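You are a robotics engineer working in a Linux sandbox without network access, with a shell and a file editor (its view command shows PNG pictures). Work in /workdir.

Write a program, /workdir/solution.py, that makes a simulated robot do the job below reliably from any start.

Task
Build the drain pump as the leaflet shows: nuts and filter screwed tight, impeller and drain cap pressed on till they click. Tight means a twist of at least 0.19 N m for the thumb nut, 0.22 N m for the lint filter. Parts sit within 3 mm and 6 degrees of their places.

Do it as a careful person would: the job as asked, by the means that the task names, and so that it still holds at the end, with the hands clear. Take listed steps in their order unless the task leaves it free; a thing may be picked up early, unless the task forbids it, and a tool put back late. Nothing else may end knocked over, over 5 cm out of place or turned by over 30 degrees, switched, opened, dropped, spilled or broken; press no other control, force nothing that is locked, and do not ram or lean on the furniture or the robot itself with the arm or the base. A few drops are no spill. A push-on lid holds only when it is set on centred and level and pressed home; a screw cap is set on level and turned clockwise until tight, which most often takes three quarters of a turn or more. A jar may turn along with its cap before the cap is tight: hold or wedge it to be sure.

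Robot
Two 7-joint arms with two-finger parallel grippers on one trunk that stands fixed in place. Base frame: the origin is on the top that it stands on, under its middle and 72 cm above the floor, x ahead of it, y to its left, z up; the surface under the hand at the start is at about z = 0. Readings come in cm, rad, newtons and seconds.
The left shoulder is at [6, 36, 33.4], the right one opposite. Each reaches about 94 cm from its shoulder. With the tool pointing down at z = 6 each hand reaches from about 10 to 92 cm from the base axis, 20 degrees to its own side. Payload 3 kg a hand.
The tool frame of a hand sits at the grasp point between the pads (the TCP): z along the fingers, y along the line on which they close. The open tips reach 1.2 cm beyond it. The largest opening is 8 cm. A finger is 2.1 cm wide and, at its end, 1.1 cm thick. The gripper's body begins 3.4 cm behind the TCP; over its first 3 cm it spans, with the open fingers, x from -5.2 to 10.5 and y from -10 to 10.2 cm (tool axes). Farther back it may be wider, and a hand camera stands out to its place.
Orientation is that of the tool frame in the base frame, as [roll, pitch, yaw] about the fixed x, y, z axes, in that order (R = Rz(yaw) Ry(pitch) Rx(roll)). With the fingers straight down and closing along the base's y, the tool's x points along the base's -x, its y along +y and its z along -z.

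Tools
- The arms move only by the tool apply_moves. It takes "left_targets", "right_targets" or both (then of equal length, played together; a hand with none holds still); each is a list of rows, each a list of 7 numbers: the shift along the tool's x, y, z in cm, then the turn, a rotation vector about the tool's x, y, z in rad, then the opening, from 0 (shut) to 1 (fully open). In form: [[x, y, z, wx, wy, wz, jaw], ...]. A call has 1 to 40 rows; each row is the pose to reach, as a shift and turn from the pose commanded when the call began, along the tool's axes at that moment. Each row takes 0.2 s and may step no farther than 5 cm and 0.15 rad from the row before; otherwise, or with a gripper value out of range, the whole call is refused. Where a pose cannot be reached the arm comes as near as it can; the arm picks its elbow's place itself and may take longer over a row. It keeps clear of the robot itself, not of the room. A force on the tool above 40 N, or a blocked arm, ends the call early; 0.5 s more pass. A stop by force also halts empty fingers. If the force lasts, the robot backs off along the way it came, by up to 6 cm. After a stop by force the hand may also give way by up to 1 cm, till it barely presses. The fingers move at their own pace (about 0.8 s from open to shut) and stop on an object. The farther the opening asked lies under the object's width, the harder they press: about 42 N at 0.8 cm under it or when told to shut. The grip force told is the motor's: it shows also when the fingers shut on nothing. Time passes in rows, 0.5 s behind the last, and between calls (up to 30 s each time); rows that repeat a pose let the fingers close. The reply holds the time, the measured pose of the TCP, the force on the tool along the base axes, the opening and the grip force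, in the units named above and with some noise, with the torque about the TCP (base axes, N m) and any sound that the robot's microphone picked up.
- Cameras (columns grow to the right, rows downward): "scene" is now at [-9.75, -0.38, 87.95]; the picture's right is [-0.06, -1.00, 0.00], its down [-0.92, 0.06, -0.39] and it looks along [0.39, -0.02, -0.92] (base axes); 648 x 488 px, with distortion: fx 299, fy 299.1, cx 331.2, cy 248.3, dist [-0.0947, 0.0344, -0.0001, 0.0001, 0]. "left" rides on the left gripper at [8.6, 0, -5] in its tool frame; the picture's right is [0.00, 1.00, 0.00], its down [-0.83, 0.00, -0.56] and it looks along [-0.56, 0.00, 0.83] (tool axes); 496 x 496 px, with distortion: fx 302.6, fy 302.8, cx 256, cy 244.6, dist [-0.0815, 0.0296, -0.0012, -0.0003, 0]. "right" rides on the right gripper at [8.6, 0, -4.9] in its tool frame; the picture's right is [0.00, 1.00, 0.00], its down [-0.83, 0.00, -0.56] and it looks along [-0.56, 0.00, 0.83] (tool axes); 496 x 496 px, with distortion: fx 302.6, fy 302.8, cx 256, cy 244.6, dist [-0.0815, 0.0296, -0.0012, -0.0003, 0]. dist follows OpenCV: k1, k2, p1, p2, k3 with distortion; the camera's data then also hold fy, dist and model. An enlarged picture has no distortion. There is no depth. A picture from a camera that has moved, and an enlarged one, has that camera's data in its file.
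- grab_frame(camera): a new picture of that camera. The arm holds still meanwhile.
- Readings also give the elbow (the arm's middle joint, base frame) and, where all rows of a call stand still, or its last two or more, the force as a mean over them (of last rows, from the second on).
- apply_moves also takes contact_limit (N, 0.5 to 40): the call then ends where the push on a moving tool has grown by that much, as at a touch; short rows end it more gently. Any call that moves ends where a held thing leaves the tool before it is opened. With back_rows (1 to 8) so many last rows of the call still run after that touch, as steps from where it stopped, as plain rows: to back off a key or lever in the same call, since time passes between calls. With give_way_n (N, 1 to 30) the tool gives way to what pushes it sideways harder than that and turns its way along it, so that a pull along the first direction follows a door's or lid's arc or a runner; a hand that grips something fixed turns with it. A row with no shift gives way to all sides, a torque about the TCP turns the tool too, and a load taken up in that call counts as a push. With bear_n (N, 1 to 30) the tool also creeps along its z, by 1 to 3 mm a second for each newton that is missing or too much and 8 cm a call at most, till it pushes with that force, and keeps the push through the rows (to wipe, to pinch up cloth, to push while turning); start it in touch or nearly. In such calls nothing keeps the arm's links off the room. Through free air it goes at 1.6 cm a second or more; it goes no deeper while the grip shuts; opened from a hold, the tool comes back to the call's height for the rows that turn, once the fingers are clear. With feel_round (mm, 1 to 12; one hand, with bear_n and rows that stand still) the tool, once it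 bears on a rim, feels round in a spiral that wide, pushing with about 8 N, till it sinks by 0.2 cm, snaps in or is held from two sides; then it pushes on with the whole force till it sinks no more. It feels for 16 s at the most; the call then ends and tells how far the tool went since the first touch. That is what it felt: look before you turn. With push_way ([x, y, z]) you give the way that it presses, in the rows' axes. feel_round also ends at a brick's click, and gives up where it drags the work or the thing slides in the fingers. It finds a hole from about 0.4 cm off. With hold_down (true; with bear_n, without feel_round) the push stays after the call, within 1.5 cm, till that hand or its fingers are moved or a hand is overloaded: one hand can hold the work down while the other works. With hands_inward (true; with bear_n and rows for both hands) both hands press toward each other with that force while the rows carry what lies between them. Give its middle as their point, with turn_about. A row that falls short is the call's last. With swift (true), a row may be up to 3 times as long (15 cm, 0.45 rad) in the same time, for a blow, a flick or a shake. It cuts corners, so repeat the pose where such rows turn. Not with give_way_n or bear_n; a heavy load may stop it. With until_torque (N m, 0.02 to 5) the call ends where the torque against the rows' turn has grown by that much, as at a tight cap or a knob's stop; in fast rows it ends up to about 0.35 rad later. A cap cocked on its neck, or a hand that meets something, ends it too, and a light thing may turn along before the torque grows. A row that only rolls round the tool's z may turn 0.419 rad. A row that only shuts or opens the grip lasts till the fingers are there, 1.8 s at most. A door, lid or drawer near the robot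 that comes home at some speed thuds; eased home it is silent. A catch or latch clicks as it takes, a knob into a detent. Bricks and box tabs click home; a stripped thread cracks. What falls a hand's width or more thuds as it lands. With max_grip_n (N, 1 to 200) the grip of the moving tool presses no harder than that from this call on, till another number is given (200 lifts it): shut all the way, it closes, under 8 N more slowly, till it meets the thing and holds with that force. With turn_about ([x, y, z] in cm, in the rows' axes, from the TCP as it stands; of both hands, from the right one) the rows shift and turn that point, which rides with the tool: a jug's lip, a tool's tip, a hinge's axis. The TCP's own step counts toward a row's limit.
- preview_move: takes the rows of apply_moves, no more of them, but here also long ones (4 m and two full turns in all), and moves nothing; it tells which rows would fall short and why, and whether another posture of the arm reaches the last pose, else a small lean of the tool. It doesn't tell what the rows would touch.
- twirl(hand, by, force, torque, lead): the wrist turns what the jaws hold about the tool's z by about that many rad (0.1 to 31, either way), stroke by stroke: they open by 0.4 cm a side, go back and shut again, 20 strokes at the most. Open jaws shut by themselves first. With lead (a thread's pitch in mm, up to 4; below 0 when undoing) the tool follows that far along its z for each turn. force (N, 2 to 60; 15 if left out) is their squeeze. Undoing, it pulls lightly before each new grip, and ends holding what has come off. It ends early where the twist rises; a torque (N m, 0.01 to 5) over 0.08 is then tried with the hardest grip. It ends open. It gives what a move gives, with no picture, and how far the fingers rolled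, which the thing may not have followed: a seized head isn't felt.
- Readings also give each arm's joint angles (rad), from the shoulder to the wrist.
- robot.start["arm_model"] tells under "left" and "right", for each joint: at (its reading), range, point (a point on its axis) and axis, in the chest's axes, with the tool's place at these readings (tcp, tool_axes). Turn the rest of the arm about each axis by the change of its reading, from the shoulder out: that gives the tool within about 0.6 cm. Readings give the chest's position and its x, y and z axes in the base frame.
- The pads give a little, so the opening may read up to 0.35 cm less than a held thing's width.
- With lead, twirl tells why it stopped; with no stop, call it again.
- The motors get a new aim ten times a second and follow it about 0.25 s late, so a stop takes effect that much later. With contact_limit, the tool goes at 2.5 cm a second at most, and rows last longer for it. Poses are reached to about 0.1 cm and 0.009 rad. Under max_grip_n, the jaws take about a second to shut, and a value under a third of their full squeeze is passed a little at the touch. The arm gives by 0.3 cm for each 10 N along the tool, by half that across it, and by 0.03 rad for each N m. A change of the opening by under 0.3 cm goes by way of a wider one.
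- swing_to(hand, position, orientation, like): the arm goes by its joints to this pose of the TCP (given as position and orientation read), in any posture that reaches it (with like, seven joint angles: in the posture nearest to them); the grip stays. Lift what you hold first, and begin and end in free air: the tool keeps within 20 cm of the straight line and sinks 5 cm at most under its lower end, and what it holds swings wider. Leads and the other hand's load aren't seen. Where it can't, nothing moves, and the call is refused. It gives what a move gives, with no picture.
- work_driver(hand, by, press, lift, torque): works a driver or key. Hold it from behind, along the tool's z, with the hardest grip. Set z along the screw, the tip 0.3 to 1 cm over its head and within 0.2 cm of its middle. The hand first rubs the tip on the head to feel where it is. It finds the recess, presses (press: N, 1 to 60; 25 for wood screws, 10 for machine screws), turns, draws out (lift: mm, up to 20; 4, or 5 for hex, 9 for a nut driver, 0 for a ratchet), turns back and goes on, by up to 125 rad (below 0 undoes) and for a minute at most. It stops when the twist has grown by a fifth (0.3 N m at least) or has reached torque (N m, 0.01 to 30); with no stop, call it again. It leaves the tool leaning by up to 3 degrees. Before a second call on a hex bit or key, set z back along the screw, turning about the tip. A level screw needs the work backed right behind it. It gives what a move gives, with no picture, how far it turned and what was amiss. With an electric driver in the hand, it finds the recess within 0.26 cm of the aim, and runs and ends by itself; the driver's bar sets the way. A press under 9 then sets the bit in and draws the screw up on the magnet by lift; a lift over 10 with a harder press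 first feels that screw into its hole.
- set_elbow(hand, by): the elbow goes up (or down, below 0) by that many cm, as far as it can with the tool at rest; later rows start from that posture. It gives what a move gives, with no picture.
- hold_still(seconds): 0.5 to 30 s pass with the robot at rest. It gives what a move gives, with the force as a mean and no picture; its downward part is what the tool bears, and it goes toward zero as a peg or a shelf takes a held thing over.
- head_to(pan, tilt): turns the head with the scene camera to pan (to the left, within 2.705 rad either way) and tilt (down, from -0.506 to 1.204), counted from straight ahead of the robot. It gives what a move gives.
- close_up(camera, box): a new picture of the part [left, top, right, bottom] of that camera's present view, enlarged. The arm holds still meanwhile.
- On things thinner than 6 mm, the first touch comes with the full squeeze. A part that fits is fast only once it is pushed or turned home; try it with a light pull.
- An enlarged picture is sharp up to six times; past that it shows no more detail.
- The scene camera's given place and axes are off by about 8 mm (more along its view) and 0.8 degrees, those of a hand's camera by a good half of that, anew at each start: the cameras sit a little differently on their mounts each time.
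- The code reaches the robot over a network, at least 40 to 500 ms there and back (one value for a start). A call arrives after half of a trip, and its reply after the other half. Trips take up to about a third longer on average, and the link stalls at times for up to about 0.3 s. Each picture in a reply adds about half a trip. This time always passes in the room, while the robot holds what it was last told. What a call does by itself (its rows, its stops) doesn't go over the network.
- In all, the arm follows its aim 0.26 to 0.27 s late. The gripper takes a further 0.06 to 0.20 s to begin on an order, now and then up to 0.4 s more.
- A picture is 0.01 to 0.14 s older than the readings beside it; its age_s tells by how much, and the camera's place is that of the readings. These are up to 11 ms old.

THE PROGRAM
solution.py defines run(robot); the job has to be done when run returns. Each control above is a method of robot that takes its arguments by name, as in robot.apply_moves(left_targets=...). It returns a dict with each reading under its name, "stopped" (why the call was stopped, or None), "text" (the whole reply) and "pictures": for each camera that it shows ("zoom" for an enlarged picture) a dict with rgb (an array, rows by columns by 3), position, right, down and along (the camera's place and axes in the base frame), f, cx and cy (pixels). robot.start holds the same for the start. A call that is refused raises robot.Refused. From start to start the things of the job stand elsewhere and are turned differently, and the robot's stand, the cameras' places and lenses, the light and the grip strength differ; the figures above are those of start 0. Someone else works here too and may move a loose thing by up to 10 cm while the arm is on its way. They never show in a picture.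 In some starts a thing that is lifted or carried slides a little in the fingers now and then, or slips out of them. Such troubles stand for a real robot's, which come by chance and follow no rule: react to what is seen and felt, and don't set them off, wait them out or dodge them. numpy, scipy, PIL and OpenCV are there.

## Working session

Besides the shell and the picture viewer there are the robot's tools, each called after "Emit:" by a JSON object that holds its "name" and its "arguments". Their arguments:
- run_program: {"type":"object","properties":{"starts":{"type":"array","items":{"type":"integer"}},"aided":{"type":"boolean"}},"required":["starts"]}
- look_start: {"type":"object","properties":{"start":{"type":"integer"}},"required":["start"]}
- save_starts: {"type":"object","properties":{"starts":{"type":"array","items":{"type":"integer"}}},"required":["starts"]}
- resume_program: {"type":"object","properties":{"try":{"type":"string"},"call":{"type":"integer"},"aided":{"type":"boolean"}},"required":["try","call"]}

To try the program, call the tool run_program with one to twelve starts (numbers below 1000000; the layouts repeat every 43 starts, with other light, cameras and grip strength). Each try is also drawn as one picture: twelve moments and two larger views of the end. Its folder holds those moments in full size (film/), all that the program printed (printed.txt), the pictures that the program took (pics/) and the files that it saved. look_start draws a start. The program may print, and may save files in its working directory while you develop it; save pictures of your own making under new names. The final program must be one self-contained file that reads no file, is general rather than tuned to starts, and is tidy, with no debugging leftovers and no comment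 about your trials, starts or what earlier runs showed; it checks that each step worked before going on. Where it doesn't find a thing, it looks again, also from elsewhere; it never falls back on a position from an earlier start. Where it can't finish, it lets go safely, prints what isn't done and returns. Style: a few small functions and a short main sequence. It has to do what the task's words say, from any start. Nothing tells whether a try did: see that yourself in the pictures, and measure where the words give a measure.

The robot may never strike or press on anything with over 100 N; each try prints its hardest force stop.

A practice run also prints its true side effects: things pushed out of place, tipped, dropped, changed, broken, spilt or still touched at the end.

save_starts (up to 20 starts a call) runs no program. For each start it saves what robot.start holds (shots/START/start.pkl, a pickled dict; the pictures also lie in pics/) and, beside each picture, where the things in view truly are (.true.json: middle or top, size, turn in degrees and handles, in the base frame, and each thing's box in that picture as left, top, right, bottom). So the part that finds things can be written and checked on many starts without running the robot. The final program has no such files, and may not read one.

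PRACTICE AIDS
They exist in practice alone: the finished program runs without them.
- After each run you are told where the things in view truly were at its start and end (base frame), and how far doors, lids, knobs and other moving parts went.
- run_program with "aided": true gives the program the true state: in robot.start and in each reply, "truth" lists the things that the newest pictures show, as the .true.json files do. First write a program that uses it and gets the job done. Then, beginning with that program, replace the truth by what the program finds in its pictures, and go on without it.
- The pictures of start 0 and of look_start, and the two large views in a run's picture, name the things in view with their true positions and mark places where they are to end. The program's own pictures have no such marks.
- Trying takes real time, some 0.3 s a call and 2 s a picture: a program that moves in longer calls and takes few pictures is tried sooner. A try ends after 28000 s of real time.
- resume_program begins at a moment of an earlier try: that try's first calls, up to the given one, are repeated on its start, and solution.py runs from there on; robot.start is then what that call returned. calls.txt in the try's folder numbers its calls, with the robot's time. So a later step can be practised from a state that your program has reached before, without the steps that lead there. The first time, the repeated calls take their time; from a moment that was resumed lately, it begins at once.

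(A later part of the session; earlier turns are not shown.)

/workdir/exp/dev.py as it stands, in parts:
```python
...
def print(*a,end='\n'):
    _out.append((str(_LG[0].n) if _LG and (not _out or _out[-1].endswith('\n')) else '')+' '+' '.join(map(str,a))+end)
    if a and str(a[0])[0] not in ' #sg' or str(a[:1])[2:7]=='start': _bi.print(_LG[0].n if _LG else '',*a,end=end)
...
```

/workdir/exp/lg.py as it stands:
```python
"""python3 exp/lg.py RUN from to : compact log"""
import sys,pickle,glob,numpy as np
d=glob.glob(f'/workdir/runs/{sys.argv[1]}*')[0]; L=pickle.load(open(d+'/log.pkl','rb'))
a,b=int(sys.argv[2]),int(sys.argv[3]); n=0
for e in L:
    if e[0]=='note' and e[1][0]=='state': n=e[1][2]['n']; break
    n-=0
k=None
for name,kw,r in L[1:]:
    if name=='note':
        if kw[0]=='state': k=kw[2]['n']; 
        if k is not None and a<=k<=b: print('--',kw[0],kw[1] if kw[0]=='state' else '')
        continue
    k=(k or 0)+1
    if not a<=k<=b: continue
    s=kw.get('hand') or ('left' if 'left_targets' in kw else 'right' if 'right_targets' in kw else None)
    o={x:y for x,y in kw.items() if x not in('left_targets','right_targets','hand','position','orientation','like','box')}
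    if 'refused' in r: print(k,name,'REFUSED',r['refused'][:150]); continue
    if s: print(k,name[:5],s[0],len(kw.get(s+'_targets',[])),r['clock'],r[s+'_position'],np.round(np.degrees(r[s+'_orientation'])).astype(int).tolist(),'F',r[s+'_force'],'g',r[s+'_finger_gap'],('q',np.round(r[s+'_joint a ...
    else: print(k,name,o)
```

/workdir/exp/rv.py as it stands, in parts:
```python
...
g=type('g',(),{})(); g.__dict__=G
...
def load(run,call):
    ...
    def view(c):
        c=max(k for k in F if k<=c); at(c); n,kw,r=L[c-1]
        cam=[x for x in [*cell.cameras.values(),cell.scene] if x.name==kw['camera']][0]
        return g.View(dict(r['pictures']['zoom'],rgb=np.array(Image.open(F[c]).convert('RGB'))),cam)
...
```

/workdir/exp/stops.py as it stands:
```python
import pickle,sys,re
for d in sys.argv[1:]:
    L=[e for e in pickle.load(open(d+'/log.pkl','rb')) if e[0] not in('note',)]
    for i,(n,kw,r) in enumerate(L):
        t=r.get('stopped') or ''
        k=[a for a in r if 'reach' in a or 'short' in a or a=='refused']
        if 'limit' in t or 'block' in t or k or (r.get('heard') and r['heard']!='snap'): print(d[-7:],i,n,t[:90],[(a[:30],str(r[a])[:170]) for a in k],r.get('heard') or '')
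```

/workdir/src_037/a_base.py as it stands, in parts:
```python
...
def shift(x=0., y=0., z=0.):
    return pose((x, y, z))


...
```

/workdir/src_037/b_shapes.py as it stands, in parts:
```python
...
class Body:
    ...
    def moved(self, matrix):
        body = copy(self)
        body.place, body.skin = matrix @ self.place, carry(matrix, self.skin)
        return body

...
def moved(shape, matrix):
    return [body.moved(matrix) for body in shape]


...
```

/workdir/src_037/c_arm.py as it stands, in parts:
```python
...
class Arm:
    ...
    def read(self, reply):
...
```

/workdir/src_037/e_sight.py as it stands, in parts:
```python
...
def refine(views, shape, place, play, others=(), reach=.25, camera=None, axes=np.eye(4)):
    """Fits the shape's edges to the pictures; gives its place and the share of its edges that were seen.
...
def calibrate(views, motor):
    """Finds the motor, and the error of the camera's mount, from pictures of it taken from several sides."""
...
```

```bash
cd /workdir; cat src/j_fit.py src/k_main.py
```

```text
# ---------------------------------------------------------------- putting in

def sight_held(cell):
    """Measures how the part sits between the fingers, for it may have slid."""
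    part, tool, before = cell.held, cell.arm.tool, cell.in_hand
    view = cell.cameras[cell.arm].look(part.centre(tool @ before), part.radius + 1.2)
    play, others = [.3, .1, .3, .04, .15, .1 * (part.period > 1)], moved(cell.pump(), cell.motor)
    place, score = refine([view], part.shape, tool @ before, play, others, axes=tool)
    if score < part.plain + .05:
        slides = [shift(x, 0, z) @ tip(pitch) for x, z, pitch in product((0, -.5, .5), (0, .5, -.4), (0, -12, 12))]
        other, better = max((refine([view], part.shape, tool @ slide @ before, play, others, axes=tool) for slide in slides),
                            key=lambda fit: fit[1])
        print('   held? %.2f %.2f' % (score, better))  # dev
        if better > score + .08:
            place, score = other, better
    cell.in_hand, planned = inv(tool) @ place, inv(part.hold)
    slid = part.centre(cell.in_hand) - part.centre(before)
    print('   held %.2f' % score, slid, np.degrees(rotvec(cell.in_hand @ inv(before))))  # dev
    if score < .35 or angle(cell.in_hand[:3, 2], planned[:3, 2]) > 6 or norm((cell.in_hand - planned)[:3, 3]) > .55:
        raise Trouble(f"the {part.name} has slid between the fingers")
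    if part.shape in RINGS:
        cell.in_hand = pose(slid) @ before
    if norm(slid) < .2:
        cell.in_hand = pose(-slid * [.5, 0, .5]) @ cell.in_hand


def sight_pump(cell, views, part):
    """Measures where the pump is, and gives the motor's place as the part's guide would have it."""
    base, score = refine(views, cell.pump(), cell.motor, [.3, .3, .01, 0, 0, .003], moved(COILS, cell.motor))
    print('   motor %.2f' % score, base[:3, 3] - cell.motor[:3, 3], '%.2f' % heading(base[:3, 0]), end=' ')  # dev
    for guide in cell.parts:
        if guide.shape is part.onto:
            others = moved(cell.pump(without=guide), base)
            place, seen = refine(views, guide.shape, base @ guide.seat, [.15, .15, .01, 0, 0, .003 * (guide.period > 1)], others)
            print('guide %.2f' % seen, (inv(base) @ place)[:3, 3], end='')  # dev
            base, score = place @ inv(guide.seat), max(score, seen)
    print()  # dev
    if score < .25:
        raise Trouble("the pump is not where it was")
    return base


def line_up(cell, part):
    """Brings the held part to just over where it goes in.  Gives the tool's pose for the part on its seat."""
    way = cell.travel(cell.arm, seatings(cell.motor, part, cell.in_hand, cell.hover(part)))
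    camera, views, base = cell.cameras[cell.arm], [], cell.motor
    for height, radius in (part.mouth + 1.5, 9), (part.mouth + .3, 5):
        sight_held(cell)
        views.append(camera.look((base @ part.seat)[:3, 3] + min(part.mouth, 2) * UP, radius))
        views[-1].screens += moved(part.shape, cell.arm.tool @ cell.in_hand)
        base = sight_pump(cell, views, part)
        tool = seatings(base, part, cell.in_hand, height)[way]
        cell.move(tool, step=2, hold=1, contact_limit=8)
    settle(cell, tool)
    return shift(z=-height) @ tool


def put_in(cell, part):
    """Lowers the held part into its place, and feels for the way where it catches."""
    arm = cell.arm
    for _ in range(3):
        seat, arm.clicked = line_up(cell, part), False
        for _ in range(2):
            goal = shift(*(arm.tool - seat)[:2, 3], part.drop - .05) @ seat
            cell.check(arm.go(goal, step=.25, hold=1, contact_limit=4), touch=True)
            print('   down %.2f' % (arm.tool - seat)[2, 3], rel(cell, arm.tool @ cell.in_hand))  # dev
            if (arm.tool - seat)[2, 3] > part.drop + .15 and part.shape is not RED_RING:
                cell.check(r := arm.bear(5, feel_round=3), touch=True)
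                print('   felt %.2f' % (arm.tool - seat)[2, 3], rel(cell, arm.tool @ cell.in_hand), why(r))  # dev
            if part.shape is RED_RING and (arm.tool - seat)[2, 3] < part.drop + .15:
                settle(cell, shift(z=(arm.tool - seat)[2, 3]) @ seat, .06)
            *aside, height = (arm.tool - seat)[:3, 3]
            if height < part.drop + .15 and norm(aside) < (.2 if part.shape is RED_RING else .6):
                part.place, part.mounted, cell.held = arm.tool @ cell.in_hand, True, None
                return
            if height > part.mouth - .25 or norm(aside) > .2:
                break
        arm.shunned.append(arm.tool)
        cell.move(shift(z=part.mouth + 2 - height) @ arm.tool, step=.5)
    raise Trouble(f"the {part.name} does not go in")


def height_on_pump(cell, part):
    """How far over its seat a part is seen to be.  Measures the motor too."""
    arm, views, point = cell.arm, [], part.centre(cell.motor @ part.seat)
    for turn, enough in (0, part.plain - .05), (180, part.plain - .2):
        if turn or norm((arm.tool[:3, 3] - point)[:2]) > 2:
            look_from(cell, arm, point, 14, 9, heading(arm.tool[:3, 0]) + turn)
        views += [cell.cameras[arm].look(point, radius) for radius in (11, part.radius + 2)]
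        motor, score = refine(views[::2], cell.pump(part), cell.motor, [.3, .3, .01, 0, 0, .02],
                              moved(COILS + moved(part.shape, part.seat), cell.motor), .35)
        print('   motor %.2f' % score, motor[:3, 3] - cell.motor[:3, 3], '%.2f' % heading(motor[:3, 0]), end=' ')  # dev
        if score > .4:
            cell.motor = motor
        else:
            refind_motor(cell, arm)
        seat, others = cell.motor @ part.seat, moved(cell.pump(part) + COILS, cell.motor)
        guesses = [seat @ shift(z=height) @ spin(around)
                   for height in np.arange(0, part.mouth + .5, .4) for around in range(0, part.period % 360 or 1, 10)]
        guesses = guesses[:1] + match(views[-1], part.shape, guesses, .2, others)[:4] + match(views[-1], part.shape, guesses, 1.5, others)[:4]
        fits = [refine(views[1::2], part.shape, guess, [.1, .1, .2, .05, .05, .3 * (part.period > 1)], others) for guess in guesses]
        part.place, score = max(fits, key=lambda fit: fit[1] - .05 * norm((fit[0] - seat)[:3, 3]))
        print('sits %.2f' % score, rel(cell, part.place))  # dev
        if score > enough and (turn or norm((part.place - seat)[:3, 3]) < .3):
            part.lost = False
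            return (part.place - seat)[2, 3]
    part.mounted, part.lost = False, True
    raise Trouble(f"the {part.name} is not on the pump")


# ---------------------------------------------------------------- making fast

def press_home(cell):
    """Presses harder and harder, till the part under or between the fingers has clicked."""
    arm = cell.arm
    for force in 6, 12, 20, 28:
        r = arm.bear(force, 5)
        print('   press', force, '%.2f' % arm.tool[2, 3], r[arm.side + '_force'], r.get('heard'), why(r))  # dev
        if arm.clicked:
            break
    return arm.clicked


def nudge_tight(arm, twist):
    """Turns on in small steps what the shut fingers hold, and tells whether the wrist has come to feel a twist."""
    felt = 0
    for _ in range(14):
        r = reply = arm.roll(.03, .02)
        print('   nudge %.2f q7 %.2f' % (arm.tool[2, 3], arm.joints[6]), r[arm.side + '_force'], r[arm.side + '_moment'], r.get('heard'), why(r))  # dev
        felt = max(felt, abs(reply[arm.side + "_moment"][2]))
        if felt > twist or arm.roll_left() < 0:
            break
    return felt > .85 * twist


def tighten_nut(cell):
    """Runs the nut between the fingers down its rod till it is tight.  One that is taken anew is tried first."""
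    arm = cell.arm
    if arm.opening:
        arm.go(arm.tool, opening=0)
        if nudge_tight(arm, NUT_TWIST):
            return True
    for _ in range(6):
        reply = arm.read(cell.robot.twirl(hand=arm.side, by=12, force=15, torque=NUT_TWIST, lead=1))
        print('   twirl %.2f' % arm.tool[2, 3], reply.get('fingers rolled'), reply.get('strokes'), arm.gap, reply.get('heard'), why(reply))  # dev
        if reply["stopped"]:
            break
    return "rose to the torque" in (reply["stopped"] or "")


def regrip(cell):
    """Lets go of the filter's tab, turns back by half a turn above it, and takes it again."""
    arm = cell.arm
    arm.ease()
    over = shift(z=3) @ arm.tool
    arm.go(arm.tool, opening=3.2)
    cell.move(over)
    cell.check(arm.roll(-np.pi, .4))
    cell.move(over @ spin(180), hold=1)
    cell.move(shift(z=-3) @ over @ spin(180), step=.5, hold=1, contact_limit=5)
    settle(cell, shift(z=-3) @ over @ spin(180), .08)
    arm.go(arm.tool, opening=0)


def tighten_filter(cell):
    """Screws in the filter between the fingers by its tab, stroke by stroke, till it is tight."""
    arm = cell.arm
    arm.go(arm.tool, opening=0)
    for _ in range(12):
        if arm.roll_left() < .3:
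            regrip(cell)
            print('   gap', arm.gap)  # dev
        if not .9 < arm.gap < 1.5:
            break
        r = reply = arm.roll(min(3, arm.roll_left()), .14, bear_n=5, until_torque=.1)
        print('   roll %.2f q7 %.2f' % (arm.tool[2, 3], arm.joints[6]), r[arm.side + '_force'], r[arm.side + '_moment'], r.get('heard'), why(r))  # dev
        if reply["stopped"] and nudge_tight(arm, FILTER_TWIST):
            return True
    return False


def fasten(cell, part):
    """Screws or presses home a part that the fingers are at, if it needs that, and lets go.  Tells if it is fast."""
    if part.shape is NUT:
        fast = tighten_nut(cell)
    elif part.shape is FILTER:
        fast = tighten_filter(cell)
    elif part.shape is CAP or cell.arm.gap < .3:
        fast = press_home(cell)
    else:
        fast = part.shape is not IMPELLER or cell.arm.clicked
    let_go(cell, 6, max(1, 3 - cell.arm.gap))
    return fast and (part.shape is not CAP or cell.arm.clicked)


def reach_for(cell, part):
    """Brings the open fingers round a part on the pump that is screwed, the shut ones onto any other."""
    arm, upright = cell.arm, pose(part.place[:3, 3]) @ spin(heading(part.place[:3, 0]))
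    if part.shape in (NUT, FILTER):
        arm.opening = part.width + 1
        tools = [upright @ spin(turn) @ part.hold for turn in range(0, 360, max(part.period, 15))]
    else:
        arm.opening, pitch = 0, 30 * (part.shape is CAP)
        tools = [pose(part.place[:3, 3]) @ pinch(2 * part.middle[2], heading(cell.motor[:3, 0]) + yaw, pitch, -pitch / 45)
                 for yaw in part.yaws]
    tool = tools[cell.travel(arm, shift(z=6) @ np.array(tools))]
    cell.move(shift(z=1.6) @ tool, hold=1, contact_limit=8)
    settle(cell, shift(z=1.6) @ tool)
    arm.go(tool, step=.25, hold=1, contact_limit=4)


# ---------------------------------------------------------------- the job

def get_clear(cell):
    """After trouble: gets the hand away from what it was at, and empty."""
    arm = cell.arm or cell.arms[0]
    arm.ease()
    if not cell.held:
        arm.go(arm.tool, opening=arm.gap + .8)
    arm.go(arm.lifted(np.clip(26 - arm.tool[2, 3], 0, 5)), step=1.5)
    if arm.tool[0, 3] > 44:
        arm.go(arm.lifted(max(0, 24 - arm.tool[2, 3])))
        arm.go(shift(44 - arm.tool[0, 3]) @ arm.tool, contact_limit=10)
    if cell.held:
        set_up(cell, cell.held)


def install(cell, part):
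    """Takes a part from where it lies to its place, again and again if need be, till it is fast and seen to sit there."""
    fast = False
    for attempt in range(12):
        try:
            if attempt:
                get_clear(cell)
                refind_motor(cell, cell.arm or cell.arms[0])
            if not part.mounted:
                pick_up(cell, part)
                checkpoint(cell, part.name + ' held')  # dev
                put_in(cell, part)
                checkpoint(cell, part.name + ' in')  # dev
                fast = fasten(cell, part)
            height = height_on_pump(cell, part)
            if part.shape in (SEAL, IMPELLER, NUT, FILTER, CAP) and (height > .3 or not fast and part.shape is not SEAL):
                reach_for(cell, part)
                fast = fasten(cell, part)
                height = height_on_pump(cell, part)
            print('   RESULT', part.name, fast, '%.2f' % height)  # dev
            if height > (1.3 if part.shape is RED_RING else .55 if part.shape is HOUSING else .3):
                part.mounted = part.shape in (NUT, FILTER) and height < part.drop
                raise Trouble(f"the {part.name} sits too high")
            if fast or part.shape not in (NUT, FILTER):
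                return
        except (Trouble, cell.robot.Refused) as trouble:
            print("Trying again:", trouble)
    raise Missing(f"the {part.name} cannot be fitted")


def withdraw(cell):
    """Puts down what the hand may still hold, and takes the arm away from the work."""
    for attempt in range(3):
        try:
            if attempt or cell.held:
                get_clear(cell)
            return cell.park()
        except (Trouble, cell.robot.Refused) as trouble:
            print("Cannot withdraw:", trouble)


def run(robot):
    cell = Cell(robot)
    steps = cell.parts[:8] + cell.parts[6:7] + cell.parts[8:]      # the first nut is tried again after the second
    try:
        prepare(cell)
        while steps:
            install(cell, steps[0])
            del steps[0]
        print("The pump is built.")
    except (Trouble, Missing, robot.Refused) as trouble:
        print(f"Stopped: {trouble}.  Not done:", ", ".join(dict.fromkeys(part.name for part in steps)))
    withdraw(cell)
```

```bash
cd /workdir; ls runs | tail -30; grep -h calib runs/037_start182*/out.txt runs/037_start71*/out.txt; sed -n 1,30p runs/037_start182*/out.txt
```

```text
033_start142
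033_start143
033_start145
033_start146
033_start147
034_start44
035_start20
035_start21
035_start22
035_start23
035_start24
035_start25
035_start26
035_start27
036_start28
036_start29
036_start30
036_start31
036_start32
036_start33
036_start34
036_start35
037_start182
037_start184
037_start20
037_start21
037_start22
037_start23
037_start24
037_start71
30    calib left 0.55 [ 30.4 -18.    1. ] -0.16
47    calib right 0.68 [ 30.52 -18.01   1.  ] 0.13
29    calib right 0.63 [30.48 12.03  1.  ] -0.23
46    calib left 0.63 [30.35 12.09  1.  ] 0.36
16    survey 0.69
30    calib left 0.55 [ 30.4 -18.    1. ] -0.16
47    calib right 0.68 [ 30.52 -18.01   1.  ] 0.13
47    noted bearing 0.61 [44.27 -2.7   1.8 ] 0
47    noted shaft seal 0.68 [34.9  -3.46  1.45] 0
47    noted impeller 0.77 [17.69 -2.5   0.95] 0
47    noted red seal 0.91 [33.55  3.7   2.  ] 0
47    noted housing 0.69 [ 38.29 -36.89   5.06] 0
47    noted left nut 0.59 [ 19.02 -28.87   1.2 ] 0
47    noted green seal 0.81 [41.    7.27  2.  ] 0
47    noted drain cap 0.70 [ 40.41 -50.51   1.  ] 0
47    noted rotor 0.76 [43.27 16.86  3.49] 0
47 # 47 rotor t 84.9
57    far 0.56 [43.12 16.48  3.49] 0
60    far 0.57 [43.12 16.48  3.49] 0
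64    near 0.54 0.44 [43.11 16.48  3.49] 0 left final -140
70    gap 0.67 0.74 False
71 # 71 rotor held t 167.3
75    held? 0.57 0.77
75    held 0.77 [ 0.03 -0.11 -0.32] [0.06 0.36 0.  ]
76    motor 0.47 [-0.11 -0.03  0.  ] -0.12  
78    held 0.72 [ 0.02  0.   -0.03] [-0.18  0.07 -0.  ]
79    motor 0.43 [-0.11 -0.03  0.  ] -0.11  
82    down 1.64 [-0.11 -0.07  3.84] t0.3
82 # 82 rotor in t 186.6
86    motor 0.50 [-0.12 -0.08  0.  ] -0.21  sits 0.71 [-0.02  0.2   2.61] t0.2
92    motor 0.38 [0.03 0.03 0.01] -0.05     refind 0.64 [ 30.42 -17.88   1.  ] 0.39
95 sits 0.63 [ 0.01 -0.27  2.55] t0.6
95    RESULT rotor True 0.35
95 Trying again: the rotor sits too high
```

```bash
cd /workdir; ls exp
```

```text
cal_008.pkl
cal_013.pkl
cal_016.pkl
capscan.py
d1.py
dbg_grip.py
dbg_route.py
depth.py
depth2.py
dev.py
ds.py
e1.py
e10.py
e11.py
e12.py
e13.py
e14.py
e2.py
e3.py
e4.py
e5.py
e6.py
e7.py
e8.py
e9.py
fake.py
fitdim.py
fk1.py
fk2.py
fk3.py
last_sol.py
lean.py
lg.py
lib0.py
m_calib.py
m_hous.py
m_hous2.py
m_motor.py
m_motor2.py
m_side.py
meas.py
meet.py
mkset.py
mont.py
nolim.py
p1.py
p2.py
p3.py
p4.py
p5.py
p6.py
p_hous.pkl
p_motor.pkl
pic.py
res.py
rv.py
s1.py
s2.py
s3.py
s4.py
s5.py
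s6.py
s7.py
s8.py
s9.py
scene_err.pkl
sk.py
skip.py
state.py
stops.py
sub.py
sv.py
sweep.py
t1.py
t10.py
t11.py
t12.py
t2.py
t3.py
t4.py
t5.py
t6.py
t7.py
t8.py
t9.py
truthy.py
v1.py
v2.py
v3.py
v4.py
v5.py
v6.py
why.py
```

```bash
cd /workdir; cat > exp/cal1.py <<'EOF'
exec(open('/workdir/exp/rv.py').read())
import re
runs=sorted(glob.glob('/workdir/runs/03[367]_start*'))[int(sys.argv[1])::2]
for d in runs:
    run=d.split('/')[-1]
    if not os.path.exists(d+'/out.txt'): continue
    lines=[l.split() for l in open(d+'/out.txt') if ' calib ' in l]
    try: cell,view=load(run,int(lines[-1][0])+3)
    except Exception as e: print(run,'skip',e); continue
    L=view.log
    for l in lines:
        n=int(l[0]); pics=[i+1 for i,e in enumerate(L[:n]) if e[0]=='close_up'][-3:]
        views=[view(c) for c in pics]; cam=views[0].camera; cam.error=np.eye(4)
        t=time.time(); motor,score=g.calibrate(views,cell.motor); e0=cam.error.copy(); t=time.time()-t
        out=[]
        for dy,dz in ((0,-.8),(0,-.4),(0,0),(0,.4),(0,.8),(.3,0),(-.3,0)):
            cam.error=e0@g.shift(0,dy,dz)
            m,s=g.refine(views,g.MOTOR,motor,[.3,.3,0,0,0,.02],g.moved(g.COILS,motor),.3,cam)
            out.append('%.2f(%.2f)'%(s,cam.error[2,3]-e0[2,3]))
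        print(run,l[2],l[3],'%.2f'%score,e0[:3,3],' '.join(out),'%.1fs'%t,flush=True)
EOF
(OMP_NUM_THREADS=1 python3 exp/cal1.py 0 > /tmp/c0.txt 2>&1 & OMP_NUM_THREADS=1 python3 exp/cal1.py 1 > /tmp/c1.txt 2>&1; wait); cat /tmp/c0.txt /tmp/c1.txt
```

```text
033_start136 left 0.53 0.53 [ 0.46  0.39 -0.33] 0.50(-0.15) 0.53(-0.01) 0.53(-0.00) 0.53(-0.00) 0.51(0.06) 0.46(-0.07) 0.48(-0.20) 1.8s
033_start136 right 0.57 0.57 [-0.29  0.08  1.32] 0.56(-0.04) 0.57(-0.00) 0.57(0.00) 0.57(0.00) 0.38(0.22) 0.39(-0.08) 0.48(-0.18) 1.7s
033_start141 right 0.63 0.62 [-0.57  0.21  1.3 ] 0.54(-0.16) 0.62(-0.00) 0.62(-0.00) 0.62(0.00) 0.33(0.63) 0.44(-0.12) 0.54(-0.20) 1.8s
033_start141 left 0.66 0.66 [ 0.1  -0.02  0.54] 0.66(-0.00) 0.66(-0.00) 0.66(-0.00) 0.66(0.00) 0.67(0.01) 0.35(0.10) 0.66(-0.00) 1.9s
033_start143 right 0.66 0.66 [-0.28 -0.07  0.48] 0.55(-0.13) 0.66(0.00) 0.66(-0.00) 0.66(0.00) 0.66(0.01) 0.37(-0.15) 0.50(-0.25) 1.9s
033_start143 left 0.69 0.68 [ 0.01  0.08 -1.17] 0.68(-0.00) 0.69(-0.00) 0.69(-0.00) 0.69(0.00) 0.64(0.06) 0.40(-0.06) 0.68(-0.02) 1.8s
033_start146 right 0.69 0.68 [-0.74 -0.25 -0.96] 0.62(-0.09) 0.68(-0.00) 0.67(0.00) 0.68(0.00) 0.66(0.05) 0.38(-0.09) 0.54(-0.30) 1.8s
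033_start146 left 0.62 0.62 [ 0.26 -0.08  0.79] 0.62(-0.02) 0.62(-0.00) 0.62(-0.00) 0.62(-0.00) 0.50(0.11) 0.43(-0.03) 0.61(-0.04) 1.8s
036_start28 right 0.59 0.59 [-0.19 -0.97  0.41] 0.59(-0.00) 0.59(-0.00) 0.59(-0.00) 0.59(-0.00) 0.36(0.86) 0.36(0.03) 0.41(-0.06) 1.8s
036_start28 left 0.60 0.60 [ 0.14 -0.07  0.13] 0.60(-0.00) 0.60(0.00) 0.60(-0.00) 0.60(0.00) 0.60(0.05) 0.34(0.13) 0.60(-0.01) 1.8s
036_start30 right 0.69 0.69 [-0.04  0.22 -0.26] 0.58(-0.16) 0.69(-0.00) 0.69(0.00) 0.69(0.00) 0.36(0.65) 0.39(-0.23) 0.53(-0.31) 1.8s
036_start30 left 0.65 0.65 [ 0.1   0.06 -0.76] 0.60(-0.10) 0.65(-0.00) 0.65(0.00) 0.65(0.00) 0.63(0.03) 0.37(-0.12) 0.62(-0.08) 1.7s
036_start32 left 0.65 0.64 [0.2  0.21 0.03] 0.55(-0.15) 0.64(0.00) 0.64(0.00) 0.64(0.00) 0.38(0.41) 0.42(-0.05) 0.51(-0.29) 1.8s
036_start32 right 0.62 0.62 [ 0.1  -0.14 -0.16] 0.57(-0.07) 0.62(-0.00) 0.62(-0.00) 0.62(0.00) 0.41(0.31) 0.37(-0.06) 0.49(-0.28) 1.8s
036_start34 right 0.75 0.73 [ 0.09 -0.14 -0.25] 0.73(-0.00) 0.73(-0.00) 0.73(0.00) 0.73(0.00) 0.43(0.89) 0.37(0.08) 0.54(-0.19) 1.9s
036_start34 left 0.65 0.65 [-0.23  0.11  0.51] 0.65(0.00) 0.65(-0.00) 0.65(-0.00) 0.65(0.00) 0.42(0.35) 0.35(-0.13) 0.45(-0.19) 1.8s
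037_start182 left 0.55 0.62 [ 0.25 -0.3  -0.05] 0.55(-0.21) 0.55(-0.19) 0.62(-0.00) 0.62(0.00) 0.62(0.01) 0.35(-0.05) 0.55(-0.25) 1.8s
037_start182 right 0.68 0.68 [-0.03  0.29  0.27] 0.65(-0.05) 0.68(0.00) 0.68(0.00) 0.68(0.00) 0.68(0.00) 0.38(-0.18) 0.48(-0.24) 1.8s
037_start20 right 0.53 0.53 [-0.32 -0.07 -0.41] 0.53(-0.01) 0.53(0.00) 0.53(0.00) 0.53(0.00) 0.32(0.76) 0.34(0.06) 0.51(-0.07) 1.8s
037_start20 left 0.65 0.65 [ 0.16  0.07 -0.12] 0.65(-0.00) 0.65(-0.00) 0.65(0.00) 0.65(0.00) 0.64(0.03) 0.39(0.02) 0.61(-0.04) 1.7s
037_start22 right 0.59 0.59 [ 0.08 -0.46  0.47] 0.59(-0.01) 0.59(0.00) 0.60(0.00) 0.59(0.00) 0.36(0.80) 0.29(0.05) 0.59(-0.03) 1.8s
037_start22 left 0.59 0.59 [0.22 0.19 0.04] 0.55(-0.14) 0.59(-0.00) 0.59(-0.00) 0.59(0.00) 0.38(0.37) 0.35(-0.14) 0.54(-0.13) 1.8s
037_start24 right 0.66 0.66 [-0.04 -0.03 -0.28] 0.55(-0.24) 0.64(-0.04) 0.66(0.00) 0.66(0.00) 0.47(0.21) 0.38(-0.15) 0.52(-0.29) 1.8s
037_start24 left 0.60 0.60 [0.56 0.49 0.75] 0.56(-0.10) 0.60(-0.00) 0.60(-0.00) 0.60(0.00) 0.40(0.23) 0.32(0.16) 0.54(-0.14) 1.8s
033_start139 left 0.55 0.55 [ 0.15 -0.08  0.05] 0.49(-0.20) 0.52(-0.05) 0.55(0.01) 0.55(0.02) 0.55(0.02) 0.36(-0.03) 0.48(-0.29) 1.7s
033_start139 right 0.66 0.66 [ 0.4  -0.11 -0.19] 0.66(-0.00) 0.66(-0.00) 0.66(-0.00) 0.66(-0.00) 0.66(0.00) 0.58(-0.01) 0.66(0.00) 1.7s
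033_start142 right 0.53 0.53 [ 0.07 -0.05  0.79] 0.50(-0.13) 0.53(-0.01) 0.53(-0.00) 0.53(0.00) 0.27(0.80) 0.36(-0.13) 0.50(-0.12) 1.8s
033_start142 left 0.70 0.69 [ 0.11 -0.32  0.74] 0.59(-0.21) 0.59(-0.20) 0.69(0.00) 0.69(0.00) 0.44(0.26) 0.39(-0.10) 0.51(-0.37) 2.0s
033_start145 right 0.67 0.67 [-0.45  0.44  0.36] 0.64(-0.03) 0.67(-0.00) 0.67(-0.00) 0.67(-0.00) 0.42(0.41) 0.39(0.06) 0.54(-0.24) 1.9s
033_start145 left 0.58 0.58 [ 0.1   0.22 -0.88] 0.58(-0.01) 0.58(-0.00) 0.58(-0.00) 0.58(-0.00) 0.58(0.01) 0.49(0.05) 0.58(-0.00) 1.8s
033_start147 right 0.67 0.65 [-0.19  0.03 -0.07] 0.53(-0.19) 0.65(-0.00) 0.65(-0.00) 0.65(-0.00) 0.40(0.44) 0.47(0.04) 0.50(-0.26) 1.7s
033_start147 left 0.58 0.58 [-0.07  0.13 -0.04] 0.57(-0.00) 0.57(-0.00) 0.57(-0.00) 0.57(0.00) 0.38(0.41) 0.39(-0.01) 0.56(-0.04) 1.8s
036_start29 right 0.60 0.60 [-0.33  0.08 -0.01] 0.46(-0.30) 0.60(-0.00) 0.60(-0.00) 0.60(0.00) 0.42(0.22) 0.34(-0.02) 0.44(-0.37) 1.8s
036_start29 left 0.62 0.62 [ 0.13 -0.48  0.06] 0.62(-0.01) 0.62(-0.00) 0.62(0.00) 0.62(0.00) 0.62(0.04) 0.38(0.04) 0.59(-0.06) 1.9s
036_start31 right 0.61 0.61 [-0.23  0.59  0.02] 0.54(-0.16) 0.61(-0.02) 0.61(0.00) 0.61(0.00) 0.42(0.29) 0.37(-0.11) 0.53(-0.19) 1.8s
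036_start31 left 0.60 0.60 [ 0.16  0.69 -0.72] 0.59(-0.04) 0.60(-0.00) 0.60(0.00) 0.60(0.00) 0.48(0.22) 0.42(-0.14) 0.60(-0.03) 1.8s
036_start33 right 0.71 0.70 [ 0.17 -0.15  0.6 ] 0.50(-0.28) 0.70(-0.00) 0.70(-0.00) 0.70(-0.00) 0.35(0.83) 0.37(-0.14) 0.46(-0.34) 1.8s
036_start33 left 0.58 0.58 [ 0.34  0.56 -0.37] 0.59(-0.01) 0.58(-0.00) 0.58(0.00) 0.58(0.00) 0.58(0.01) 0.54(-0.02) 0.59(-0.00) 1.7s
036_start35 right 0.71 0.69 [-0.31  0.05  0.09] 0.55(-0.27) 0.68(-0.01) 0.69(0.00) 0.69(0.00) 0.39(0.77) 0.42(0.05) 0.38(-0.31) 1.8s
036_start35 left 0.73 0.73 [-0.15  0.47 -0.73] 0.73(-0.00) 0.73(0.00) 0.73(0.00) 0.73(0.00) 0.39(0.52) 0.38(0.09) 0.49(-0.21) 1.7s
037_start184 right 0.65 0.65 [ 0.05 -0.28  0.39] 0.61(-0.09) 0.65(0.00) 0.65(0.00) 0.65(0.01) 0.54(0.15) 0.37(-0.20) 0.56(-0.11) 1.8s
037_start184 left 0.67 0.67 [-0.02  0.17  0.01] 0.67(-0.01) 0.67(-0.00) 0.67(0.00) 0.67(0.00) 0.49(0.18) 0.38(-0.04) 0.62(-0.07) 1.8s
037_start21 right 0.68 0.68 [-0.34 -0.25 -1.09] 0.67(-0.03) 0.68(0.00) 0.68(0.00) 0.68(0.00) 0.42(0.43) 0.41(-0.28) 0.56(-0.24) 1.8s
037_start21 left 0.63 0.63 [-0.19  0.19 -0.14] 0.55(-0.22) 0.55(-0.21) 0.63(0.00) 0.62(0.00) 0.45(0.26) 0.38(0.12) 0.48(-0.37) 1.7s
037_start23 right 0.56 0.56 [ 0.25 -0.23 -0.16] 0.56(-0.01) 0.56(-0.00) 0.56(-0.00) 0.56(0.00) 0.56(0.01) 0.37(0.18) 0.44(-0.27) 1.7s
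037_start23 left 0.64 0.64 [0.08 0.03 0.64] 0.64(-0.01) 0.64(-0.00) 0.65(-0.00) 0.64(0.00) 0.33(0.67) 0.36(0.04) 0.51(-0.23) 1.9s
037_start71 right 0.63 0.63 [0.19 0.47 0.49] 0.55(-0.12) 0.63(0.00) 0.63(0.00) 0.63(0.00) 0.33(0.95) 0.42(-0.11) 0.47(-0.16) 1.7s
037_start71 left 0.63 0.63 [-0.12 -0.01  0.85] 0.63(-0.00) 0.63(-0.00) 0.63(-0.00) 0.63(-0.00) 0.63(0.00) 0.30(-0.01) 0.63(-0.01) 1.8s
```

```bash
cd /workdir; for d in runs/03[367]_start*; do [ -f $d/out.txt ] && awk -v r=$(basename $d) '/ # [0-9]+ housing held/{f=1} /RESULT housing|FAILED/{if(f)print r,$0; f=0} f&&/down|felt|Trying/{print r,$0}' $d/out.txt; done | cut -c1-130 | head -100
```

```text
033_start136 314    down 0.43 [-0.01 -0.1   7.04] t0.2
033_start136 315    felt 0.08 [ 0.04 -0.09  6.69] t0.2 it sank and bears again, or is held from two sides
033_start136 319    RESULT housing True 0.09
033_start139 344    down 0.09 [0.07 0.11 6.7 ] t0.0
033_start139 348    RESULT housing True 0.10
033_start141 495    down -0.01 [ 0.07 -0.02  6.59] t0.2
033_start141 499    RESULT housing True -0.02
033_start142 418    down 0.01 [-0.   -0.    6.61] t0.0
033_start142 422    RESULT housing True -0.07
033_start143 317    down 0.07 [-0.21  0.07  6.67] t0.4
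033_start143 321    RESULT housing True 0.08
033_start145 299 Trying again: the housing slipped out of the fingers
033_start145 442 FAILED the housing is nowhere to be seen
033_start146 303    down 0.09 [-0.06 -0.04  6.69] t0.1
033_start146 307    RESULT housing True 0.10
033_start147 305    down 1.93 [-0.1   0.05  8.53] t0.1
033_start147 306    felt -0.04 [-0.04  0.22  6.56] t0.2 it sank and bears again, or is held from two sides
033_start147 310    RESULT housing True -0.03
036_start29 248    down 0.08 [0.   0.14 6.69] t0.1
036_start29 252    RESULT housing True 0.07
036_start30 279    down -0.00 [0.04 0.08 6.6 ] t0.1
036_start30 283    RESULT housing True 0.03
036_start31 269    down 0.40 [0.04 0.17 7.  ] t0.3
036_start31 270    felt -0.03 [-0.02 -0.01  6.57] t0.6 it sank and bears again, or is held from two sides
036_start31 274    RESULT housing True -0.03
036_start32 333    down 0.06 [0.11 0.02 6.67] t0.2
036_start32 337    RESULT housing True 0.06
036_start33 316    down -0.02 [0.14 0.01 6.58] t0.1
036_start33 320    RESULT housing True 0.02
036_start34 284    down 0.02 [0.05 0.06 6.62] t0.3
036_start34 288    RESULT housing True -0.05
036_start35 487    down 0.09 [-0.07 -0.12  6.69] t0.1
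036_start35 491    RESULT housing True 0.07
037_start182 725    down 0.28 [-0.04  0.02  6.88] t0.2
037_start182 726    felt 0.27 [-0.12 -0.01  6.87] t0.4 
037_start182 727    down 0.27 [-0.11  0.02  6.87] t0.2
037_start182 728    felt 0.32 [-0.1  -0.17  6.92] t0.7 
037_start182 744    down 0.24 [-0.1   0.    6.84] t0.2
037_start182 745    felt 0.25 [-0.14  0.07  6.85] t0.4 
037_start182 746    down 0.25 [-0.18  0.09  6.85] t0.3
037_start182 747    felt 0.25 [-0.07  0.04  6.85] t0.3 it sank and bears again, or is held from two sides
037_start182 761    down 0.26 [-0.08 -0.13  6.86] t0.3
037_start182 762    felt 0.27 [-0.16  0.04  6.87] t0.5 it sank and bears again, or is held from two sides
037_start182 763    down 0.26 [-0.16  0.02  6.86] t0.1
037_start182 764    felt 0.25 [-0.27 -0.05  6.85] t0.3 
037_start182 765 Trying again: the housing does not go in
037_start182 796 Trying again: the housing has slid between the fingers
037_start182 832    down 0.68 [-0.06 -0.15  7.28] t0.2
037_start182 833    felt 0.24 [-0.13  0.11  6.84] t0.9 it sank and bears again, or is held from two sides
037_start182 834    down 0.25 [-0.12  0.03  6.85] t0.3
037_start182 835    felt 0.28 [-0.04  0.01  6.88] t0.3 it sank and bears again, or is held from two sides
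037_start182 851    down 0.58 [ 0.02 -0.13  7.18] t0.5
037_start182 852    felt 0.25 [-0.15  0.03  6.85] t0.4 it sank and bears again, or is held from two sides
037_start182 853    down 0.23 [-0.1   0.02  6.83] t0.3
037_start182 854    felt 0.25 [-0.35 -0.21  6.85] t0.5 
037_start182 865    down 2.25 [-0.05 -0.05  8.85] t0.4
037_start182 866    felt 1.66 [-0.37 -0.29  8.26] t1.2 it sank and bears again, or is held from two sides
037_start182 867 Trying again: the housing does not go in
037_start182 906    down 0.63 [ 0.03 -0.14  7.23] t0.2
037_start182 907    felt 0.22 [-0.03  0.07  6.82] t0.6 it sank and bears again, or is held from two sides
037_start182 908    down 0.22 [-0.04  0.01  6.82] t0.2
037_start182 909    felt 0.21 [0.05 0.07 6.81] t0.2 it sank and bears again, or is held from two sides
037_start182 925    down 0.24 [-0.   -0.18  6.84] t0.1
037_start182 926    felt 0.39 [-0.17 -0.21  6.99] t0.5 
037_start182 927    down 0.27 [-0.13 -0.24  6.87] t0.7
037_start182 928    felt 0.22 [-0.1  -0.06  6.82] t0.2 
037_start182 942    down 1.72 [-0.04 -0.06  8.32] t0.3
037_start182 943    felt 1.01 [-0.13 -0.13  7.61] t0.4 it sank and bears again, or is held from two sides
037_start182 944    down 0.98 [-0.12 -0.13  7.58] t0.3
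037_start182 945    felt 0.91 [-0.16 -0.03  7.51] t0.3 it sank and bears again, or is held from two sides
037_start182 946 Trying again: the housing does not go in
037_start182 981    down 0.69 [-0.03 -0.17  7.29] t0.2
037_start182 982    felt 0.26 [-0.09 -0.    6.86] t0.2 it sank and bears again, or is held from two sides
037_start182 983    down 0.26 [-0.08 -0.02  6.86] t0.2
037_start182 984    felt 0.29 [-0.03 -0.08  6.89] t0.4 it sank and bears again, or is held from two sides
037_start182 998    down 2.33 [-0.03 -0.05  8.93] t0.2
037_start182 999    felt 1.80 [0.06 0.04 8.4 ] t1.3 it sank and bears again, or is held from two sides
037_start182 1004 Trying again: the housing has slid between the fingers
037_start182 1044    down 0.69 [-0.05 -0.16  7.29] t0.3
037_start182 1045    felt 0.28 [-0.08  0.02  6.88] t0.4 it sank and bears again, or is held from two sides
037_start182 1046    down 0.26 [-0.08  0.02  6.86] t0.3
037_start182 1047    felt 0.26 [-0.1  -0.04  6.86] t0.3 
037_start182 1058    down 0.25 [-0.14 -0.14  6.85] t0.2
037_start182 1059    felt 0.25 [-0.22 -0.05  6.85] t0.3 it sank and bears again, or is held from two sides
037_start182 1060    down 0.24 [-0.22 -0.06  6.84] t0.3
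037_start182 1061    felt 0.24 [-0.16 -0.09  6.84] t0.6 it sank and bears again, or is held from two sides
037_start182 1075    down 0.55 [-0.12 -0.14  7.16] t0.4
037_start182 1076    felt 0.19 [-0.23  0.06  6.8 ] t0.7 it sank and bears again, or is held from two sides
037_start182 1077    down 0.18 [-0.21  0.04  6.78] t0.4
037_start182 1078    felt 0.18 [-0.2   0.01  6.78] t0.4 
037_start182 1079 Trying again: the housing does not go in
037_start184 371    down 0.39 [ 0.   -0.03  6.99] t0.2
037_start184 372    felt 0.01 [-0.07  0.08  6.61] t0.7 
037_start184 376    RESULT housing True -0.01
037_start20 410    down 0.04 [-0.09  0.03  6.64] t0.5
037_start20 414    RESULT housing True 0.03
037_start21 370    down 0.45 [-0.08 -0.06  7.05] t0.4
037_start21 371    felt 0.03 [-0.04  0.05  6.63] t0.6 it sank and bears again, or is held from two sides
037_start21 375    RESULT housing True 0.02
037_start22 348    down 0.06 [-0.07  0.03  6.66] t0.4
```

```bash
cd /workdir; python3 exp/stops.py runs/037_* | cut -c1-200; python3 exp/lg.py 037_start71 156 166 | cut -c1-220; python3 exp/lg.py 037_start21 148 158 | cut -c1-220
```

```text
tart182 357 apply_moves  [] thud
start21 154 apply_moves stopped in row 1 (left hand): the force on the tool passed its limit at 40 N (the readings [] 
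start22 130 swing_to  [('refused', 'it found no way there; nothing moved')] 
start71 162 apply_moves stopped in row 3 (right hand): the force on the tool passed its limit at 40 N (the reading [] 
start71 309 swing_to stopped (right hand): the held thing left the tool; the commanded pose is now the measured [] thud
156 apply r 2 281.0 [30.47, 11.7, 12.1] [-179, 9, 78] F [-0.3, 0.4, 0.7] g 2.08   
157 apply r 2 282.0 [30.47, 11.7, 12.1] [-179, 9, 78] F [-0.9, 0.7, 0.0] g 2.08   
158 apply r 2 283.0 [30.45, 11.71, 12.21] [-179, 9, 78] F [0.3, 0.0, -0.1] g 2.08   
159 apply r 2 284.0 [30.45, 11.69, 12.1] [-179, 9, 78] F [0.1, 0.2, 0.0] g 2.08   
160 apply r 2 285.0 [30.36, 11.71, 12.23] [-179, 9, 78] F [-0.1, -0.6, 0.6] g 2.08   
161 apply r 6 286.4 [30.38, 11.72, 11.67] [-179, 9, 78] F [-0.1, 0.1, 0.8] g 2.08  {'contact_limit': 4}  as was asked; the commanded pose now lies on the row's line, as far along as the tool got
162 apply r 3 299.7 [30.52, 11.53, 11.01] [-179, 11, 79] F [0.5, 1.1, 1.2] g 2.06  {'bear_n': 5, 'push_way': [0.16030535407398708, 0.019338033763190474, 0.9868780238233028], 'feel_round': 3} at 40 N (the readings are fro
-- state shaft seal in
163 apply r 1 300.7 [30.5, 11.54, 11.01] [-179, 11, 79] F [0.0, -0.7, 0.1] g 3.07   
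164 apply r 3 301.9 [30.47, 11.48, 16.98] [-179, 11, 79] F [0.4, -0.2, -0.8] g 3.07   
165 close_up {'camera': 'right'}
166 close_up {'camera': 'right'}
-- state impeller
148 apply l 3 307.8 [18.68, -14.85, 5.42] [180, -19, -45] F [0.6, 0.0, -0.5] g 3.86   
149 close_up {'camera': 'left'}
150 apply l 1 310.0 [19.26, -15.4, 3.3] [180, -20, -45] F [0.4, 0.8, 0.2] g 3.86  {'contact_limit': 8} 
151 apply l 5 311.7 [19.26, -15.72, 2.63] [-180, -19, -45] F [0.6, -0.5, 0.4] g 3.86  {'contact_limit': 5} 
152 apply l 2 312.8 [19.34, -15.64, 2.63] [-180, -19, -45] F [0.0, -0.4, -0.1] g 3.86   
153 apply l 2 313.9 [19.37, -15.62, 2.55] [180, -19, -45] F [0.1, 0.4, -0.3] g 3.86   
154 apply l 1 315.1 [19.36, -15.58, 2.77] [180, -20, -45] F [-0.8, 0.2, -0.5] g 1.05   at 40 N (the readings are from after the stop); the commanded pose is now the measured one
155 apply l 2 316.2 [19.34, -15.6, 5.07] [180, -19, -45] F [-0.3, 0.1, 0.0] g 0.0   
156 apply l 1 317.8 [19.32, -15.6, 5.09] [180, -19, -45] F [-0.6, -0.4, -0.2] g 0.77   
157 apply l 4 319.4 [19.3, -15.56, 10.12] [180, -19, -45] F [1.3, -0.3, -0.2] g 0.77   
158 apply l 1 320.9 [19.26, -15.57, 12.07] [180, -19, -45] F [0.1, -0.3, 0.7] g 0.77   
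```

```bash
cd /workdir; awk '$1>=135 && $1<=200' runs/037_start21/out.txt | cut -c1-150; ls runs/037_start21; grep -h -i "hardest\|force" runs/037_start21/*.txt | grep -v "^[0-9]" | head
```

```text
145    far 0.81 [ 19.31 -15.52   1.08] 43
149    near 0.72 0.81 [ 19.3  -15.53   1.01] 43 left cross -45
154    gap 1.05 2.624327859833892 False
155 Trying again: the shaft seal slipped out of the fingers
161    refind 0.68 [30.39  2.06  1.  ] -0.13
167    candidate 0.49 [ 18.71 -17.04   0.46] 0
173    far 0.82 [ 19.02 -16.98   0.96] 30
185    far 0.67 [ 23.11 -23.55   5.06] 0
189    near 0.60 0.63 [ 23.12 -23.56   5.06] 0 left final 4
192    gap 5.76 5.8 False
198    set up [44.06 44.01  4.1 ] 0 -0.06
calls.txt
film
film.png
log.pkl
out.txt
pics
printed.txt
solution.py
```

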